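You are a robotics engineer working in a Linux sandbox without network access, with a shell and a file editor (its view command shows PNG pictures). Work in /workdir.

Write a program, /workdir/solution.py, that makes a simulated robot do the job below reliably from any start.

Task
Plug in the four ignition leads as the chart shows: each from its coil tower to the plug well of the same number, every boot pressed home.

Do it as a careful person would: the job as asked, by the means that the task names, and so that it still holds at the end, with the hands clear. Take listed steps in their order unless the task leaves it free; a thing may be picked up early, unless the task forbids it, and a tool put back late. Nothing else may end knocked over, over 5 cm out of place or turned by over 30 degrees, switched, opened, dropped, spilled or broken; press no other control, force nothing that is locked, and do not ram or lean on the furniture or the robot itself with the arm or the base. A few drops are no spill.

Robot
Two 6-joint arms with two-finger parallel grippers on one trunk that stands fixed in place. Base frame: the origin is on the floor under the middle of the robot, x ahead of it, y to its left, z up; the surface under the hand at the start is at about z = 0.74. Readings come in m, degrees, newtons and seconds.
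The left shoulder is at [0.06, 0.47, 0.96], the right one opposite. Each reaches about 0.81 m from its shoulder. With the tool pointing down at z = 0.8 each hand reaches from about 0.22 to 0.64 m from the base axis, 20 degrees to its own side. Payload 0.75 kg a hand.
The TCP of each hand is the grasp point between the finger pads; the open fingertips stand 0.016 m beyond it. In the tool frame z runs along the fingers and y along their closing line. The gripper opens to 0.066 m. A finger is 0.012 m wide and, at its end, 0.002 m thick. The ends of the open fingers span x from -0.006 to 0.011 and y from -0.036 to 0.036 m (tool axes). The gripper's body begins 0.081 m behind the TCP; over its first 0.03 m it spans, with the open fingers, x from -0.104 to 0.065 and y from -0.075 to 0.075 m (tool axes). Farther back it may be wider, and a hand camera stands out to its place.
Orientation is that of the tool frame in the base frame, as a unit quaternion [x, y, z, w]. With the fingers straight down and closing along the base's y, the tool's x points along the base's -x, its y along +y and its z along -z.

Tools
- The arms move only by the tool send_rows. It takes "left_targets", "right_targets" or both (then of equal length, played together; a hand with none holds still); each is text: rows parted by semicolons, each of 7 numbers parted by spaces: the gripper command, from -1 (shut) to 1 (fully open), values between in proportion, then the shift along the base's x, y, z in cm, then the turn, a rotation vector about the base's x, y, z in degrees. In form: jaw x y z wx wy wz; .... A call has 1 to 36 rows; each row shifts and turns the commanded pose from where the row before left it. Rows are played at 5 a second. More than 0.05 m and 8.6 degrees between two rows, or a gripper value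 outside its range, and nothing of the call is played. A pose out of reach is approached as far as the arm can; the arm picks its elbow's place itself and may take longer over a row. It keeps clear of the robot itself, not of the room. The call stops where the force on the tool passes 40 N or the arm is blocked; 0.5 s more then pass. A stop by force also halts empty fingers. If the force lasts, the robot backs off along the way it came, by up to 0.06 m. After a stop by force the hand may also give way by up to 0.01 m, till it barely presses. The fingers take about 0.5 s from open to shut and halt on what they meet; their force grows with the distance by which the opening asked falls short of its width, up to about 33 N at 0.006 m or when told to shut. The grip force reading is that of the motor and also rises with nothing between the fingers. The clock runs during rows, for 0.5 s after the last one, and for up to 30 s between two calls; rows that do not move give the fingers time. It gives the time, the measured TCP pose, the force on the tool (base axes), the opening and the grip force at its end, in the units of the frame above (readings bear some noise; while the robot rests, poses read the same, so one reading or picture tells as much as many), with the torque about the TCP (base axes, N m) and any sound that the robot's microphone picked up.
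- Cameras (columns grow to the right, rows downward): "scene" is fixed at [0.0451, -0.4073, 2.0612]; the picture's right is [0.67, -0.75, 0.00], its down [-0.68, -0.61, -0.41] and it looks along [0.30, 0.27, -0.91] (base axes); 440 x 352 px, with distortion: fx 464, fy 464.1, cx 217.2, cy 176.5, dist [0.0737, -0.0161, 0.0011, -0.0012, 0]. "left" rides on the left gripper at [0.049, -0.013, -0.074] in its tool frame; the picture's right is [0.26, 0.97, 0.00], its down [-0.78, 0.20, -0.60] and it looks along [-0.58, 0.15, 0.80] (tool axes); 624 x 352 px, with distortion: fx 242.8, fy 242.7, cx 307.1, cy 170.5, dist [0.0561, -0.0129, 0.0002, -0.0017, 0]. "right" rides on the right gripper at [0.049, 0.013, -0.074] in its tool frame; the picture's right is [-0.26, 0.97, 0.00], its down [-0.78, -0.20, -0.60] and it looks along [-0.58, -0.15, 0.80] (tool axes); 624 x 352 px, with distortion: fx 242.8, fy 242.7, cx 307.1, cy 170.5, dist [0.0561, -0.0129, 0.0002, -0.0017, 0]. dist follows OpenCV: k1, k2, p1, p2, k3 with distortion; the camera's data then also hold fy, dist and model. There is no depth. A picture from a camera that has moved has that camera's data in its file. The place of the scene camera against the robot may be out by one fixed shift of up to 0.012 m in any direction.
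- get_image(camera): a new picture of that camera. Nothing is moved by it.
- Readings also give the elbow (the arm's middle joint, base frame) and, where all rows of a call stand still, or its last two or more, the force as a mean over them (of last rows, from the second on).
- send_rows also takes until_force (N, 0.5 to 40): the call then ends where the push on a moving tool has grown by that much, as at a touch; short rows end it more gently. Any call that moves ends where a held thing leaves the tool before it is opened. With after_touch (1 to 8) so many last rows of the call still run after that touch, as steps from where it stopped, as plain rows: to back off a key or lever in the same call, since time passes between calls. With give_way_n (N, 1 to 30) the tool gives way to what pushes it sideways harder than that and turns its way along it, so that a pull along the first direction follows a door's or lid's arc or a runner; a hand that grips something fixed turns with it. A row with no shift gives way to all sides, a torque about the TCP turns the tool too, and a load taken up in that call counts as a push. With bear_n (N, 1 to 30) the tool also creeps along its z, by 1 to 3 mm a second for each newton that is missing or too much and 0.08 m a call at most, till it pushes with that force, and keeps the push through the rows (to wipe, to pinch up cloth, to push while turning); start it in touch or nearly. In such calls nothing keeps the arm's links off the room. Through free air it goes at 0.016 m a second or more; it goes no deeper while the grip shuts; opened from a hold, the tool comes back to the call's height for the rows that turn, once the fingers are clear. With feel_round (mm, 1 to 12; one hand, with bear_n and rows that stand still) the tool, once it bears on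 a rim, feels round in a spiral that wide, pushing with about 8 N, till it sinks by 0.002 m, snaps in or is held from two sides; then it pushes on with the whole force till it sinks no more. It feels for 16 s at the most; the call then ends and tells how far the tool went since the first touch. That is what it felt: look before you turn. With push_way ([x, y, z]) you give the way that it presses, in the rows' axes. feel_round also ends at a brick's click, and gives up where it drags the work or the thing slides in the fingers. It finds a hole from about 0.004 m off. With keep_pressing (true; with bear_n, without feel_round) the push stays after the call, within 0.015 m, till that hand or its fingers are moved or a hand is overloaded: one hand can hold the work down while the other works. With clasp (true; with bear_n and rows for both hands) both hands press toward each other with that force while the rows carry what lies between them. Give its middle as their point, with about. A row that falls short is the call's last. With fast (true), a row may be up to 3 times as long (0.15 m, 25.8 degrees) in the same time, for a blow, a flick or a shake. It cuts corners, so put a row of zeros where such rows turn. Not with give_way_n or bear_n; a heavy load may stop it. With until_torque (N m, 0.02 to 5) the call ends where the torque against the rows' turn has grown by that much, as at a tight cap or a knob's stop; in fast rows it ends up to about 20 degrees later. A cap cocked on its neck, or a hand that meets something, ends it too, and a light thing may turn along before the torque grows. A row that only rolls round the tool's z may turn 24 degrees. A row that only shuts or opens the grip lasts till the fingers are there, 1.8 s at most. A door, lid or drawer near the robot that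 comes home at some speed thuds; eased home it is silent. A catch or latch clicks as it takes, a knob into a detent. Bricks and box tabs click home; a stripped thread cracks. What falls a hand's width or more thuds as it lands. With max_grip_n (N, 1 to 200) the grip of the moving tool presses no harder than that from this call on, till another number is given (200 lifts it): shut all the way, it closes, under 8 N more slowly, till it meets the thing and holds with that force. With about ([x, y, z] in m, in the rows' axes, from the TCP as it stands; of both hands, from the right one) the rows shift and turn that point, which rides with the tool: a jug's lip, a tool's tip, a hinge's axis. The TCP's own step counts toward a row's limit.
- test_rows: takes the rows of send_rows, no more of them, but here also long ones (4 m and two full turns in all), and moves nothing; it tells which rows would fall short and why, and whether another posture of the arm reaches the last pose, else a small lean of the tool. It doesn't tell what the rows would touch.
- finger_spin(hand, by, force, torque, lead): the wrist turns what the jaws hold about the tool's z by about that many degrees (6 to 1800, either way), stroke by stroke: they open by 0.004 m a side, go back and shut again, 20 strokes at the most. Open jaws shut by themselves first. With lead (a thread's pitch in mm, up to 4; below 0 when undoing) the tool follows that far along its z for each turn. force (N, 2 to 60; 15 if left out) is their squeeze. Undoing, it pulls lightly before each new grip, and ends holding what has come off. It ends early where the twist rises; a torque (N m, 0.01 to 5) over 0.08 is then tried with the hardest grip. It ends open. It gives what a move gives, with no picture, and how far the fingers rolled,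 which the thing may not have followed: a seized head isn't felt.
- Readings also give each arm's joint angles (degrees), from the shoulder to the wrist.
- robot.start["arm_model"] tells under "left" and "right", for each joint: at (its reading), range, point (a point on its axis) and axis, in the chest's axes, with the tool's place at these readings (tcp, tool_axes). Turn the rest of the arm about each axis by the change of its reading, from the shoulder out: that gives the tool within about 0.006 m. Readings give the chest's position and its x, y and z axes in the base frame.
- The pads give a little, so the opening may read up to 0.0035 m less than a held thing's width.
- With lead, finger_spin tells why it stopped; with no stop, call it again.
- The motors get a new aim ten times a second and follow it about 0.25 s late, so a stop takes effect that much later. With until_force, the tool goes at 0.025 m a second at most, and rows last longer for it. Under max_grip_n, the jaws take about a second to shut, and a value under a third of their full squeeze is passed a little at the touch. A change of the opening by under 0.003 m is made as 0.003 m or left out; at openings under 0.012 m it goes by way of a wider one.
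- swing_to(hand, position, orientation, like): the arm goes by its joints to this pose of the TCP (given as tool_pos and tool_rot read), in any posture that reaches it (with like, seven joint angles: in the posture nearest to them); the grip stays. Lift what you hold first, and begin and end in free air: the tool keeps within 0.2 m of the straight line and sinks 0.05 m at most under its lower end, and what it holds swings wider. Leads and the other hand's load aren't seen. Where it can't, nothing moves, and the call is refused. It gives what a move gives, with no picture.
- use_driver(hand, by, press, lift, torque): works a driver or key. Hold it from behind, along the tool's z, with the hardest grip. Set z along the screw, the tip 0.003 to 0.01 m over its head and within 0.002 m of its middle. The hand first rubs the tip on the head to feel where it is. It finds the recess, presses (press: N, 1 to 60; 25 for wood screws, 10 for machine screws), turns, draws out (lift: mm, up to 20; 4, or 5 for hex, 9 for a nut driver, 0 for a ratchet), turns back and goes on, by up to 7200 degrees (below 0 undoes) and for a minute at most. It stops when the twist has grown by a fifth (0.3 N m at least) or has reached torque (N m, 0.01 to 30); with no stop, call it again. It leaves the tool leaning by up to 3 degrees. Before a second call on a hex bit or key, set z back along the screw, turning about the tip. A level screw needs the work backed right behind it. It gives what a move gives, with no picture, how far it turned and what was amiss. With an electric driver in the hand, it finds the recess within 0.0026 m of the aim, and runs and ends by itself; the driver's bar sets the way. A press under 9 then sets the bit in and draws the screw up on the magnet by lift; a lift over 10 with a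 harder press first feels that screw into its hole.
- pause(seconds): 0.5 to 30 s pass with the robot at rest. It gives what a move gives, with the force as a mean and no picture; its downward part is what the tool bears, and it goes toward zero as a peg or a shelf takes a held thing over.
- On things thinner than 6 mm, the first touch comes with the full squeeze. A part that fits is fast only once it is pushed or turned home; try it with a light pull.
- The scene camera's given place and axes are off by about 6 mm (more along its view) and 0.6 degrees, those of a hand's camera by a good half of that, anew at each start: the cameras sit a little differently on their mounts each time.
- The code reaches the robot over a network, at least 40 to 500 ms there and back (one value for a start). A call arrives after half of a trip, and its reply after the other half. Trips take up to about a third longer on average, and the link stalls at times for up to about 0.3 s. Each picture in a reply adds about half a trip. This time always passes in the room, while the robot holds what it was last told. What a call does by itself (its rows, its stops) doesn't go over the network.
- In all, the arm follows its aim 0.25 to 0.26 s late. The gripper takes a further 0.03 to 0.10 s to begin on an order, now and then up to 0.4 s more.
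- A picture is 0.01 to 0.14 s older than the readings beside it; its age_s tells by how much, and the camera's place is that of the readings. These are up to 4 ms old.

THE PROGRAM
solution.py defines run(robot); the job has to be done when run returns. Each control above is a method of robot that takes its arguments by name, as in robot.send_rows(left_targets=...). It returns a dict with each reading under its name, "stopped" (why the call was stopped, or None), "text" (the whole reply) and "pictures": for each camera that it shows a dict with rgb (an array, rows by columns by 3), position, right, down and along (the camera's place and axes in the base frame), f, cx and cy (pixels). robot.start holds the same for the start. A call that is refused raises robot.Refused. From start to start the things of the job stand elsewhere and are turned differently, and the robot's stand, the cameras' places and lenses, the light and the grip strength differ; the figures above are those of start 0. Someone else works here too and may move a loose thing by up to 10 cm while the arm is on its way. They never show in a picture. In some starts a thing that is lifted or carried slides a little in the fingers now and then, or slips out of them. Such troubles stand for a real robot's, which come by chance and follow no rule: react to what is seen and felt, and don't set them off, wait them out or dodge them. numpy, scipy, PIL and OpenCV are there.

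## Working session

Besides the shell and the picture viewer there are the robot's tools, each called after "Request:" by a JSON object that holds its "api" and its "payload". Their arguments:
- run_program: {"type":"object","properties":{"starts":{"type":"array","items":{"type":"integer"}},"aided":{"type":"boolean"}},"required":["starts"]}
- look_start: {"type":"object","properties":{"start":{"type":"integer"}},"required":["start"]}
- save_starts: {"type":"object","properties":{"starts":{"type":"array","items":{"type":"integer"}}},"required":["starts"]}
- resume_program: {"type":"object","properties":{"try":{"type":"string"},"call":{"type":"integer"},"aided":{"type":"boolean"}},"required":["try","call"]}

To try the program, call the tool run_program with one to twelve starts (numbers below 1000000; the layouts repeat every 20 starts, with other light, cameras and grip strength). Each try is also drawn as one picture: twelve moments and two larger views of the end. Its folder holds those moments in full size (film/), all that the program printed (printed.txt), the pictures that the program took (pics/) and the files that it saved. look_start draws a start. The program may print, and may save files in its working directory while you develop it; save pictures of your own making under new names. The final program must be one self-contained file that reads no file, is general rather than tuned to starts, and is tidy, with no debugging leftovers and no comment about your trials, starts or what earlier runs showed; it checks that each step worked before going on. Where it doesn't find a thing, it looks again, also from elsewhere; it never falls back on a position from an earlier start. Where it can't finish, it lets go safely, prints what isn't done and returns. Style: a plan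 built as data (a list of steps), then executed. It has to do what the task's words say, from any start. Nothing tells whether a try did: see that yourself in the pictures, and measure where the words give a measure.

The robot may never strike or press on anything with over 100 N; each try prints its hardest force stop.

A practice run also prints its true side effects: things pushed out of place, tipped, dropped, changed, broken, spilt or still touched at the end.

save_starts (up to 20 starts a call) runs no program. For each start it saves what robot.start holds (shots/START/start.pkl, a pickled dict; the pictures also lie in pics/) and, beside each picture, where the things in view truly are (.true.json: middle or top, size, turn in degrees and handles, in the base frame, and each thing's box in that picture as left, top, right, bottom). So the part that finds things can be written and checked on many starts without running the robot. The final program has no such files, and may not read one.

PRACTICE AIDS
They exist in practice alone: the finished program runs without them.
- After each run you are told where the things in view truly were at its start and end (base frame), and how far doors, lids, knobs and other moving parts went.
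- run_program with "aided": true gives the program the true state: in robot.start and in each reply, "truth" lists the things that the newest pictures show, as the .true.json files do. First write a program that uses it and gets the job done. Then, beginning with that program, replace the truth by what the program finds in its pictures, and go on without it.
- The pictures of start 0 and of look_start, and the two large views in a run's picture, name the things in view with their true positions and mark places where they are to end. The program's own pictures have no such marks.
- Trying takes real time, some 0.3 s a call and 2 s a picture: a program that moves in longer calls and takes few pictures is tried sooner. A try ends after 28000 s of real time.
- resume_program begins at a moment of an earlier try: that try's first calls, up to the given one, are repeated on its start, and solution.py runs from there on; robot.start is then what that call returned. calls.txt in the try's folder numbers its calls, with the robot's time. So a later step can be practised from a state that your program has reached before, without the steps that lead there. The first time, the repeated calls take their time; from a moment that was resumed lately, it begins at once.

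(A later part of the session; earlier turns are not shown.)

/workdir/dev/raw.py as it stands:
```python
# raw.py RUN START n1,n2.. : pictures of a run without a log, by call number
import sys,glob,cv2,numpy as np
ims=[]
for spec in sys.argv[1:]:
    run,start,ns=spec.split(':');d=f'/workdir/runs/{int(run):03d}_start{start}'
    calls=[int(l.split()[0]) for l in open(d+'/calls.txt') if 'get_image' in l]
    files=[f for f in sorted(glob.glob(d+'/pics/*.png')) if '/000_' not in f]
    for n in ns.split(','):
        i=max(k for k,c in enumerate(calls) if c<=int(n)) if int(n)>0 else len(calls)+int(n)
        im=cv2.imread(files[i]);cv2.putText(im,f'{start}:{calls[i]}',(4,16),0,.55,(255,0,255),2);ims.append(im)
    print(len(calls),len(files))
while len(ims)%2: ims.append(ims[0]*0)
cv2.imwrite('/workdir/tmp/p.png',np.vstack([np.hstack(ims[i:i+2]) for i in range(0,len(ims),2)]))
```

View /workdir/tmp/p.png

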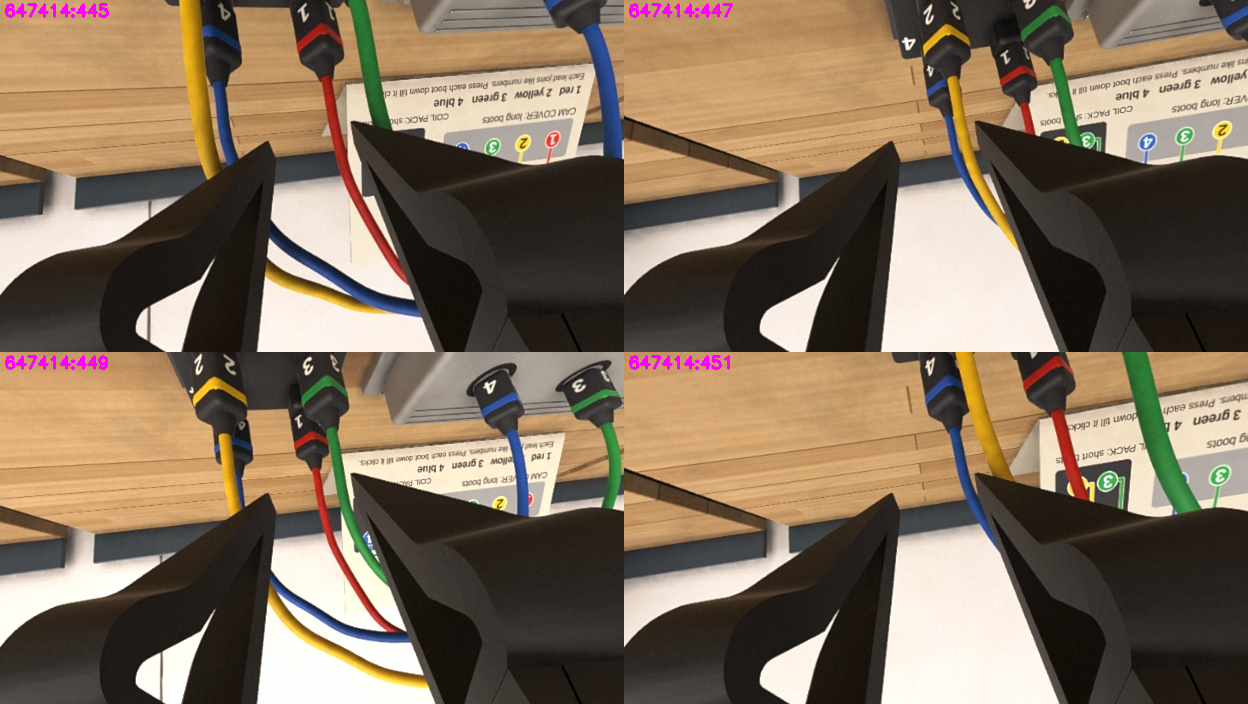

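Request:
{"api": "run_program", "payload": {"starts": [134620,245741,356862,467983,578004,689125,790246,801367,912488,123509]}}

```text
start 134620: the program ran to its end; ended at 710 s after 454 calls; force stops 0; side effects: none; picture: runs/043_start134620/film.png
truly, at the start (base frame, m): red ignition lead middle [0.449, -0.093, 0.744]; red long boot middle [0.447, 0.248, 0.75], turned -91.0 degrees; red short boot middle [0.45, -0.422, 0.75], turned 91.0 degrees; yellow ignition lead middle [0.317, -0.123, 0.744]; yellow long boot middle [0.304, 0.197, 0.75], turned -84.0 degrees; yellow short boot middle [0.33, -0.432, 0.75], turned -134.0 degrees; green ignition lead middle [0.425, -0.096, 0.745]; green long boot middle [0.43, 0.145, 0.75], turned -92.0 degrees; green short boot middle [0.42, -0.325, 0.75], turned -101.0 degrees; blue ignition lead middle [0.349, -0.139, 0.745]; blue long boot middle [0.35, 0.087, 0.75], turned -93.0 degrees; blue short boot middle [0.347, -0.353, 0.75], turned 83.0 degrees
truly, at the end (base frame, m): red ignition lead middle [0.591, -0.074, 0.959]; red long boot middle [0.565, 0.135, 0.805], turned -10.0 degrees; red short boot middle [0.589, -0.275, 0.821], turned 168.0 degrees; yellow ignition lead middle [0.565, -0.151, 0.951]; yellow long boot middle [0.565, 0.047, 0.805], turned -10.0 degrees; yellow short boot middle [0.541, -0.333, 0.821], turned 135.0 degrees; green ignition lead middle [0.567, -0.16, 0.931]; green long boot middle [0.565, -0.041, 0.806], turned -30.0 degrees; green short boot middle [0.541, -0.275, 0.821], turned -135.0 degrees; blue ignition lead middle [0.578, -0.232, 0.927]; blue long boot middle [0.565, -0.129, 0.805], turned -11.0 degrees; blue short boot middle [0.589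, -0.333, 0.821], turned 136.0 degrees

start 245741: the program ran to its end; ended at 532 s after 430 calls; force stops 0; side effects: none; picture: runs/043_start245741/film.png
truly, at the start (base frame, m): red ignition lead middle [0.406, 0.016, 0.744]; red long boot middle [0.413, 0.357, 0.75], turned -93.0 degrees; red short boot middle [0.398, -0.313, 0.75], turned 94.0 degrees; yellow ignition lead middle [0.341, -0.159, 0.744]; yellow long boot middle [0.303, 0.159, 0.75], turned -81.0 degrees; yellow short boot middle [0.383, -0.465, 0.75], turned -94.0 degrees; green ignition lead middle [0.45, -0.108, 0.745]; green long boot middle [0.431, 0.132, 0.75], turned -86.0 degrees; green short boot middle [0.468, -0.337, 0.75], turned -95.0 degrees; blue ignition lead middle [0.34, -0.102, 0.747]; blue long boot middle [0.349, 0.123, 0.75], turned -82.0 degrees; blue short boot middle [0.336, -0.317, 0.75], turned -88.0 degrees
truly, at the end (base frame, m): red ignition lead middle [0.593, -0.069, 0.959]; red long boot middle [0.565, 0.135, 0.805], turned -10.0 degrees; red short boot middle [0.589, -0.275, 0.821], turned -134.0 degrees; yellow ignition lead middle [0.573, -0.151, 0.95]; yellow long boot middle [0.565, 0.047, 0.805], turned -9.0 degrees; yellow short boot middle [0.541, -0.333, 0.821], turned 135.0 degrees; green ignition lead middle [0.566, -0.158, 0.931]; green long boot middle [0.565, -0.041, 0.805], turned -30.0 degrees; green short boot middle [0.541, -0.275, 0.821], turned -135.0 degrees; blue ignition lead middle [0.577, -0.233, 0.927]; blue long boot middle [0.565, -0.129, 0.805], turned -9.0 degrees; blue short boot middle [0.589, -0.333, 0.821], turned 135.0 degrees

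start 356862: the program ran to its end; ended at 626 s after 437 calls; force stops 1, the hardest at 42 N; side effects: none; picture: runs/043_start356862/film.png
truly, at the start (base frame, m): red ignition lead middle [0.41, -0.102, 0.744]; red long boot middle [0.439, 0.238, 0.75], turned -96.0 degrees; red short boot middle [0.382, -0.43, 0.75], turned 82.0 degrees; yellow ignition lead middle [0.314, -0.111, 0.744]; yellow long boot middle [0.306, 0.21, 0.75], turned -85.0 degrees; yellow short boot middle [0.321, -0.421, 0.75], turned -135.0 degrees; green ignition lead middle [0.456, -0.119, 0.745]; green long boot middle [0.466, 0.122, 0.75], turned -93.0 degrees; green short boot middle [0.447, -0.348, 0.75], turned -102.0 degrees; blue ignition lead middle [0.361, -0.082, 0.745]; blue long boot middle [0.367, 0.144, 0.75], turned -95.0 degrees; blue short boot middle [0.356, -0.296, 0.75], turned 82.0 degrees
truly, at the end (base frame, m): red ignition lead middle [0.591, -0.079, 0.957]; red long boot middle [0.565, 0.135, 0.805], turned -10.0 degrees; red short boot middle [0.589, -0.275, 0.821], turned 129.0 degrees; yellow ignition lead middle [0.564, -0.151, 0.952]; yellow long boot middle [0.565, 0.047, 0.805], turned -10.0 degrees; yellow short boot middle [0.541, -0.333, 0.821], turned 135.0 degrees; green ignition lead middle [0.569, -0.162, 0.929]; green long boot middle [0.565, -0.041, 0.805], turned 5.0 degrees; green short boot middle [0.541, -0.275, 0.821], turned 135.0 degrees; blue ignition lead middle [0.578, -0.232, 0.927]; blue long boot middle [0.565, -0.129, 0.805], turned -11.0 degrees; blue short boot middle [0.589, -0.333, 0.821], turned 135.0 degrees

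start 467983: the program ran to its end; ended at 788 s after 460 calls; force stops 0; side effects: none; picture: runs/043_start467983/film.png
truly, at the start (base frame, m): red ignition lead middle [0.415, 0.048, 0.744]; red long boot middle [0.403, 0.389, 0.75], turned -89.0 degrees; red short boot middle [0.425, -0.281, 0.75], turned 93.0 degrees; yellow ignition lead middle [0.277, -0.088, 0.744]; yellow long boot middle [0.266, 0.233, 0.75], turned -87.0 degrees; yellow short boot middle [0.306, -0.396, 0.75], turned 126.0 degrees; green ignition lead middle [0.38, -0.041, 0.745]; green long boot middle [0.379, 0.2, 0.75], turned -91.0 degrees; green short boot middle [0.381, -0.27, 0.75], turned -100.0 degrees; blue ignition lead middle [0.31, -0.014, 0.745]; blue long boot middle [0.314, 0.212, 0.75], turned -93.0 degrees; blue short boot middle [0.301, -0.229, 0.75], turned 78.0 degrees
truly, at the end (base frame, m): red ignition lead middle [0.543, 0.025, 0.956]; red long boot middle [0.515, 0.235, 0.805], turned -1.0 degrees; red short boot middle [0.539, -0.175, 0.821], turned 99.0 degrees; yellow ignition lead middle [0.514, -0.05, 0.952]; yellow long boot middle [0.515, 0.147, 0.805], turned -11.0 degrees; yellow short boot middle [0.491, -0.233, 0.821], turned 140.0 degrees; green ignition lead middle [0.517, -0.063, 0.93]; green long boot middle [0.515, 0.059, 0.805], turned -10.0 degrees; green short boot middle [0.491, -0.175, 0.821], turned 99.0 degrees; blue ignition lead middle [0.525, -0.133, 0.927]; blue long boot middle [0.515, -0.029, 0.805], turned -15.0 degrees; blue short boot middle [0.539, -0.233, 0.821], turned 139.0 degrees
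Trouble: the short boot 1 (red) is not held as it should be.

start 578004: the program ran to its end; ended at 519 s after 425 calls; force stops 0; side effects: none; picture: runs/043_start578004/film.png
truly, at the start (base frame, m): red ignition lead middle [0.392, -0.124, 0.744]; red long boot middle [0.395, 0.217, 0.75], turned -92.0 degrees; red short boot middle [0.388, -0.453, 0.75], turned 86.0 degrees; yellow ignition lead middle [0.301, -0.069, 0.744]; yellow long boot middle [0.296, 0.252, 0.75], turned -85.0 degrees; yellow short boot middle [0.307, -0.378, 0.75], turned -136.0 degrees; green ignition lead middle [0.449, -0.062, 0.745]; green long boot middle [0.463, 0.178, 0.75], turned -94.0 degrees; green short boot middle [0.435, -0.291, 0.75], turned -103.0 degrees; blue ignition lead middle [0.352, -0.06, 0.745]; blue long boot middle [0.342, 0.166, 0.75], turned -91.0 degrees; blue short boot middle [0.362, -0.274, 0.75], turned 86.0 degrees; lead chart middle [0.754, 0.045, 0.873], turned -92.0 degrees
truly, at the end (base frame, m): red ignition lead middle [0.592, -0.077, 0.957]; red long boot middle [0.565, 0.135, 0.805], turned -10.0 degrees; red short boot middle [0.589, -0.275, 0.821], turned 136.0 degrees; yellow ignition lead middle [0.566, -0.15, 0.952]; yellow long boot middle [0.565, 0.047, 0.805], turned -10.0 degrees; yellow short boot middle [0.541, -0.333, 0.821], turned 136.0 degrees; green ignition lead middle [0.567, -0.159, 0.931]; green long boot middle [0.565, -0.041, 0.806], turned -34.0 degrees; green short boot middle [0.541, -0.275, 0.821], turned -134.0 degrees; blue ignition lead middle [0.578, -0.231, 0.927]; blue long boot middle [0.565, -0.129, 0.805], turned -9.0 degrees; blue short boot middle [0.589, -0.333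, 0.821], turned 136.0 degrees

start 689125: the program ran to its end; ended at 588 s after 405 calls; force stops 0; side effects: none; picture: runs/043_start689125/film.png
truly, at the start (base frame, m): red ignition lead middle [0.327, 0.076, 0.744]; red long boot middle [0.319, 0.417, 0.75], turned -90.0 degrees; red short boot middle [0.334, -0.253, 0.75], turned 88.0 degrees; yellow ignition lead middle [0.268, 0.08, 0.744]; yellow long boot middle [0.278, 0.401, 0.75], turned -88.0 degrees; yellow short boot middle [0.259, -0.23, 0.75], turned -138.0 degrees; green ignition lead middle [0.394, -0.028, 0.745]; green long boot middle [0.395, 0.212, 0.751], turned -86.0 degrees; green short boot middle [0.396, -0.258, 0.75], turned -69.0 degrees; blue ignition lead middle [0.396, 0.103, 0.745]; blue long boot middle [0.372, 0.327, 0.75], turned -175.0 degrees; blue short boot middle [0.415, -0.11, 0.75], turned 88.0 degrees
truly, at the end (base frame, m): red ignition lead middle [0.541, 0.073, 0.957]; red long boot middle [0.515, 0.285, 0.805], turned 0.0 degrees; red short boot middle [0.539, -0.125, 0.821], turned 150.0 degrees; yellow ignition lead middle [0.449, 0.011, 0.907]; yellow long boot middle [0.515, 0.197, 0.805], turned -10.0 degrees; yellow short boot middle [0.491, -0.183, 0.821], turned 145.0 degrees; green ignition lead middle [0.518, -0.013, 0.929]; green long boot middle [0.515, 0.109, 0.805], turned -10.0 degrees; green short boot middle [0.491, -0.125, 0.821], turned 132.0 degrees; blue ignition lead middle [0.526, -0.079, 0.928]; blue long boot middle [0.515, 0.021, 0.806], turned -10.0 degrees; blue short boot middle [0.539, -0.183, 0.821], turned -125.0 degrees

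start 790246: the program ran to its end; ended at 553 s after 421 calls; force stops 0; side effects: none; picture: runs/043_start790246/film.png
truly, at the start (base frame, m): red ignition lead middle [0.39, 0.105, 0.744]; red long boot middle [0.419, 0.445, 0.75], turned -96.0 degrees; red short boot middle [0.361, -0.223, 0.75], turned 86.0 degrees; yellow ignition lead middle [0.322, 0.144, 0.744]; yellow long boot middle [0.345, 0.464, 0.75], turned -90.0 degrees; yellow short boot middle [0.3, -0.165, 0.75], turned -141.0 degrees; green ignition lead middle [0.426, 0.036, 0.745]; green long boot middle [0.436, 0.277, 0.75], turned -93.0 degrees; green short boot middle [0.416, -0.193, 0.75], turned -103.0 degrees; blue ignition lead middle [0.357, 0.074, 0.745]; blue long boot middle [0.361, 0.3, 0.75], turned -94.0 degrees; blue short boot middle [0.352, -0.14, 0.75], turned 82.0 degrees
truly, at the end (base frame, m): red ignition lead middle [0.59, 0.073, 0.957]; red long boot middle [0.565, 0.285, 0.805], turned 1.0 degrees; red short boot middle [0.589, -0.125, 0.821], turned 144.0 degrees; yellow ignition lead middle [0.574, 0.007, 0.952]; yellow long boot middle [0.565, 0.197, 0.805], turned -4.0 degrees; yellow short boot middle [0.541, -0.183, 0.821], turned -127.0 degrees; green ignition lead middle [0.568, -0.012, 0.93]; green long boot middle [0.565, 0.109, 0.805], turned -9.0 degrees; green short boot middle [0.541, -0.125, 0.821], turned 150.0 degrees; blue ignition lead middle [0.578, -0.08, 0.927]; blue long boot middle [0.565, 0.021, 0.805], turned -8.0 degrees; blue short boot middle [0.589, -0.183, 0.821], turned 141.0 degrees

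start 801367: the program ran to its end; ended at 559 s after 440 calls; force stops 0; side effects: none; picture: runs/043_start801367/film.png
truly, at the start (base frame, m): red ignition lead middle [0.416, 0.013, 0.744]; red long boot middle [0.447, 0.353, 0.75], turned -92.0 degrees; red short boot middle [0.39, -0.315, 0.75], turned 83.0 degrees; yellow ignition lead middle [0.309, 0.045, 0.744]; yellow long boot middle [0.306, 0.366, 0.75], turned -85.0 degrees; yellow short boot middle [0.313, -0.264, 0.75], turned -136.0 degrees; green ignition lead middle [0.441, -0.035, 0.745]; green long boot middle [0.451, 0.206, 0.75], turned -90.0 degrees; green short boot middle [0.432, -0.264, 0.75], turned 90.0 degrees; blue ignition lead middle [0.358, 0.035, 0.745]; blue long boot middle [0.349, 0.261, 0.75], turned -91.0 degrees; blue short boot middle [0.366, -0.18, 0.75], turned 86.0 degrees
truly, at the end (base frame, m): red ignition lead middle [0.589, 0.022, 0.958]; red long boot middle [0.565, 0.235, 0.805], turned -4.0 degrees; red short boot middle [0.589, -0.175, 0.821], turned 141.0 degrees; yellow ignition lead middle [0.567, -0.049, 0.951]; yellow long boot middle [0.565, 0.147, 0.805], turned -10.0 degrees; yellow short boot middle [0.541, -0.233, 0.821], turned 141.0 degrees; green ignition lead middle [0.568, -0.062, 0.93]; green long boot middle [0.565, 0.059, 0.805], turned -9.0 degrees; green short boot middle [0.541, -0.175, 0.821], turned 146.0 degrees; blue ignition lead middle [0.575, -0.129, 0.927]; blue long boot middle [0.565, -0.029, 0.805], turned -30.0 degrees; blue short boot middle [0.589, -0.233, 0.821], turned -134.0 degrees

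start 912488: the program ran to its end; ended at 714 s after 473 calls; force stops 1, the hardest at 40 N; side effects: none; picture: runs/043_start912488/film.png
truly, at the start (base frame, m): red ignition lead middle [0.429, 0.039, 0.744]; red long boot middle [0.463, 0.379, 0.75], turned -97.0 degrees; red short boot middle [0.395, -0.288, 0.75], turned 85.0 degrees; yellow ignition lead middle [0.311, -0.016, 0.744]; yellow long boot middle [0.305, 0.305, 0.75], turned -85.0 degrees; yellow short boot middle [0.317, -0.325, 0.75], turned -136.0 degrees; green ignition lead middle [0.454, 0.034, 0.745]; green long boot middle [0.471, 0.274, 0.75], turned -95.0 degrees; green short boot middle [0.439, -0.195, 0.75], turned -104.0 degrees; blue ignition lead middle [0.348, -0.022, 0.745]; blue long boot middle [0.351, 0.204, 0.75], turned -94.0 degrees; blue short boot middle [0.345, -0.236, 0.75], turned 82.0 degrees
truly, at the end (base frame, m): red ignition lead middle [0.59, 0.026, 0.958]; red long boot middle [0.565, 0.235, 0.805], turned -1.0 degrees; red short boot middle [0.589, -0.175, 0.821], turned 140.0 degrees; yellow ignition lead middle [0.562, -0.051, 0.951]; yellow long boot middle [0.565, 0.147, 0.805], turned -10.0 degrees; yellow short boot middle [0.541, -0.233, 0.821], turned 135.0 degrees; green ignition lead middle [0.568, -0.057, 0.931]; green long boot middle [0.565, 0.059, 0.805], turned -10.0 degrees; green short boot middle [0.541, -0.175, 0.821], turned -125.0 degrees; blue ignition lead middle [0.576, -0.129, 0.928]; blue long boot middle [0.565, -0.029, 0.806], turned -31.0 degrees; blue short boot middle [0.589, -0.233, 0.821], turned -135.0 degrees
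Trouble: the right arm fell short: stopped in row 1 (right hand): the force on the tool passed its limit at 40 N (the readings are from after the stop); the commanded pose is now the measured one.

start 123509: the program ran to its end; ended at 590 s after 428 calls; force stops 0; side effects: none; picture: runs/043_start123509/film.png
truly, at the start (base frame, m): red ignition lead middle [0.413, -0.008, 0.744]; red long boot middle [0.412, 0.333, 0.75], turned -91.0 degrees; red short boot middle [0.415, -0.338, 0.75], turned 91.0 degrees; yellow ignition lead middle [0.273, -0.091, 0.744]; yellow long boot middle [0.269, 0.23, 0.75], turned -85.0 degrees; yellow short boot middle [0.278, -0.4, 0.75], turned -136.0 degrees; green ignition lead middle [0.377, 0.1, 0.745]; green long boot middle [0.371, 0.341, 0.75], turned -89.0 degrees; green short boot middle [0.383, -0.129, 0.75], turned -99.0 degrees; blue ignition lead middle [0.316, 0.033, 0.745]; blue long boot middle [0.309, 0.258, 0.75], turned -91.0 degrees; blue short boot middle [0.322, -0.182, 0.75], turned 86.0 degrees
truly, at the end (base frame, m): red ignition lead middle [0.546, 0.022, 0.955]; red long boot middle [0.515, 0.235, 0.805], turned -9.0 degrees; red short boot middle [0.539, -0.175, 0.821], turned 90.0 degrees; yellow ignition lead middle [0.515, -0.05, 0.952]; yellow long boot middle [0.515, 0.147, 0.805], turned -9.0 degrees; yellow short boot middle [0.491, -0.232, 0.821], turned 135.0 degrees; green ignition lead middle [0.518, -0.057, 0.931]; green long boot middle [0.515, 0.059, 0.805], turned -9.0 degrees; green short boot middle [0.491, -0.175, 0.821], turned -125.0 degrees; blue ignition lead middle [0.527, -0.131, 0.927]; blue long boot middle [0.515, -0.029, 0.805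], turned -18.0 degrees; blue short boot middle [0.539, -0.233, 0.821], turned 140.0 degrees
```

View /workdir/runs/043_start689125/film.png

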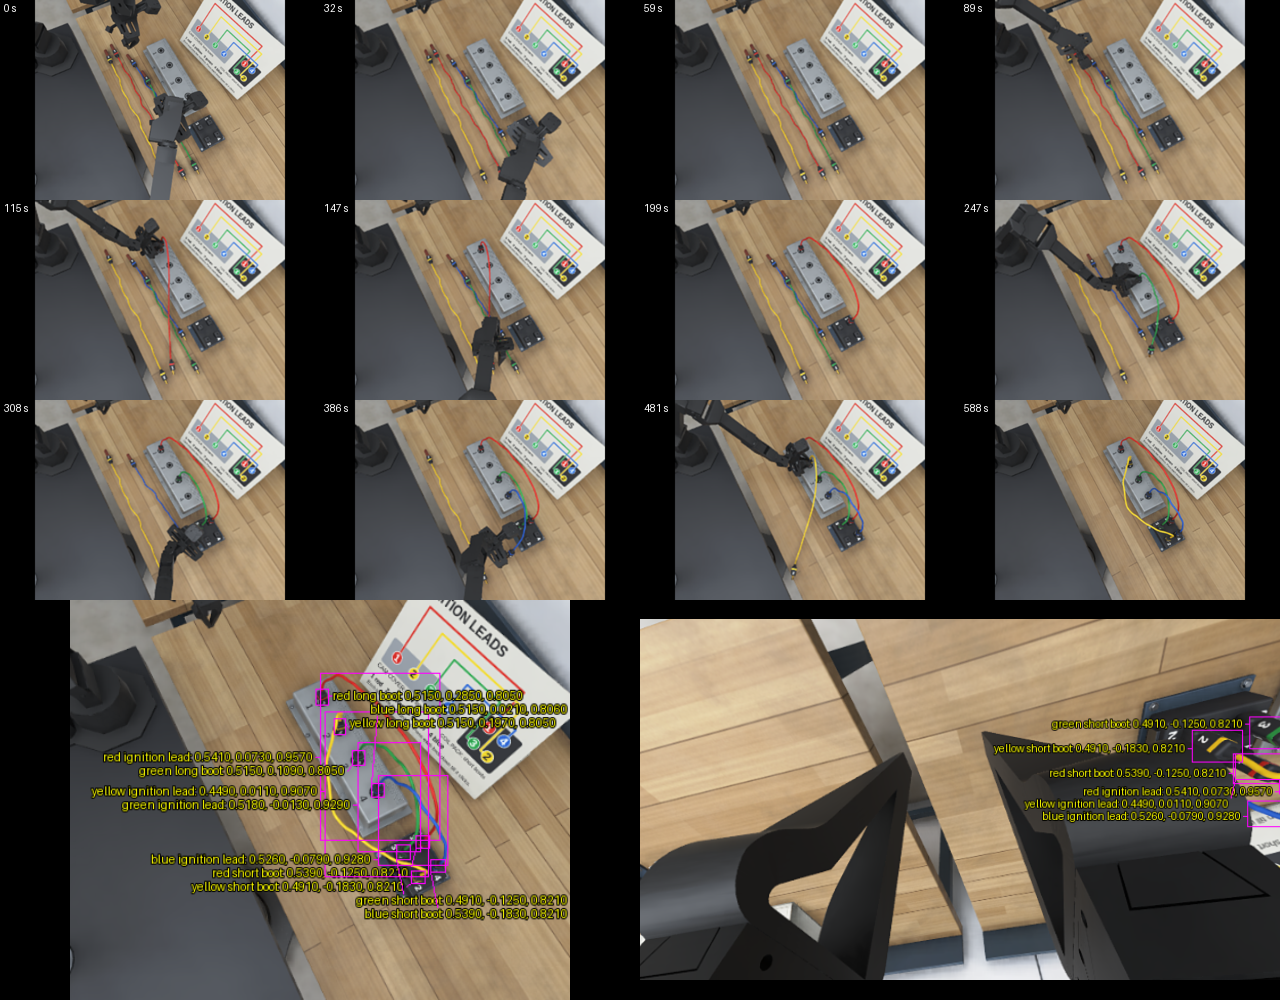

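```bash
cd /workdir && python dev/raw.py 43:689125:-4,-3,-2,-1; tail -5 runs/043_start689125/calls.txt
```

```text
90 90
401 580.5 s send_rows
402 580.7 s get_image
403 583.3 s send_rows
404 583.6 s get_image
405 587.5 s send_rows
```

View /workdir/tmp/p.png

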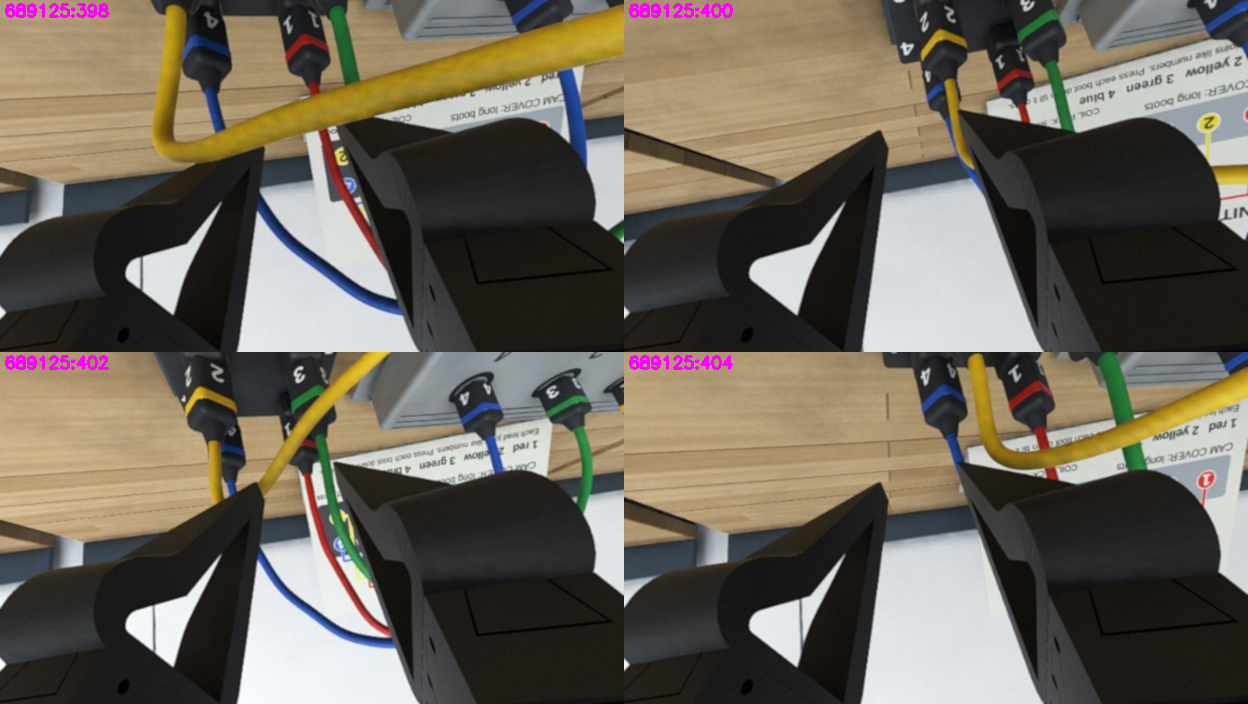

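```bash
cd /workdir && cmp solution.py tmp/final_c.py && echo "identical to tested build" && wc -l solution.py && python3 -m py_compile solution.py && echo compiles && grep -nE "open\(|pickle|truth|imwrite|\.save\(|np\.load" solution.py; echo "---"; sed -n 1,80p solution.py
```

```text
identical to tested build
1385 solution.py
compiles
---
"""Plug four ignition leads into their coil towers and plug wells.

The hand cameras find the sockets and learn the arms' errors from them. Each boot is then found by
its colour band, taken by its sides, measured in the fingers, stood over its socket and pressed till
it snaps. At the end every boot is looked at again.
"""
from collections import Counter
from contextlib import suppress
from dataclasses import dataclass
from functools import cached_property
from itertools import combinations, permutations, product

import cv2
import numpy as np
from numpy import radians as rad
from numpy.linalg import inv, norm
from scipy.spatial.transform import Rotation


# ---------------------------------------------------------------- geometry

UP = np.array([0.0, 0.0, 1.0])
TOOL_DOWN = np.diag([-1.0, 1.0, -1.0])


def unit(v):
    return v / np.maximum(norm(v, axis=-1, keepdims=True), 1e-12)


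def turn(rotvec):
    return cv2.Rodrigues(np.asarray(rotvec, float))[0]


def rotvec(matrix):
    return Rotation.from_matrix(matrix).as_rotvec()


def level(heading):
    return np.array([np.cos(heading), np.sin(heading), 0.0])


def pose(position=(0, 0, 0), axes=np.eye(3)):
    result = np.eye(4)
    result[:3, :3], result[:3, 3] = axes, position
    return result


def nudge(six):
    """The pose of a shift and a rotation vector."""
    return pose(six[:3], turn(six[3:]))


def place(frame, points):
    return np.asarray(points) @ frame[:3, :3].T + frame[:3, 3]


def shifted(frame, by):
    return pose(frame[:3, 3] + by, frame[:3, :3])


def rolled(frame, angle):
    return frame @ pose(axes=turn(UP * angle))


def tool_pose(where, heading, lean, point=(0, 0, 0)):
    """The pose that brings a point of the tool to a place, the fingers leaning from straight down towards a heading."""
    axes = turn(UP * heading) @ turn([0, -lean, 0]) @ TOOL_DOWN
    return pose(np.asarray(where) - axes @ point, axes)


def slopes(function, at, step=1e-5):
    """The value of a function and its Jacobian."""
    value = function(at)
    return value, np.stack([(function(at + step * e) - value) / step for e in np.eye(len(at))], -1)


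class Arm:
    """Kinematics of one arm: waist, shoulder, elbow and a three-joint wrist."""

    JOINTS = [0, 1, 3, 4, 5, 6]
```

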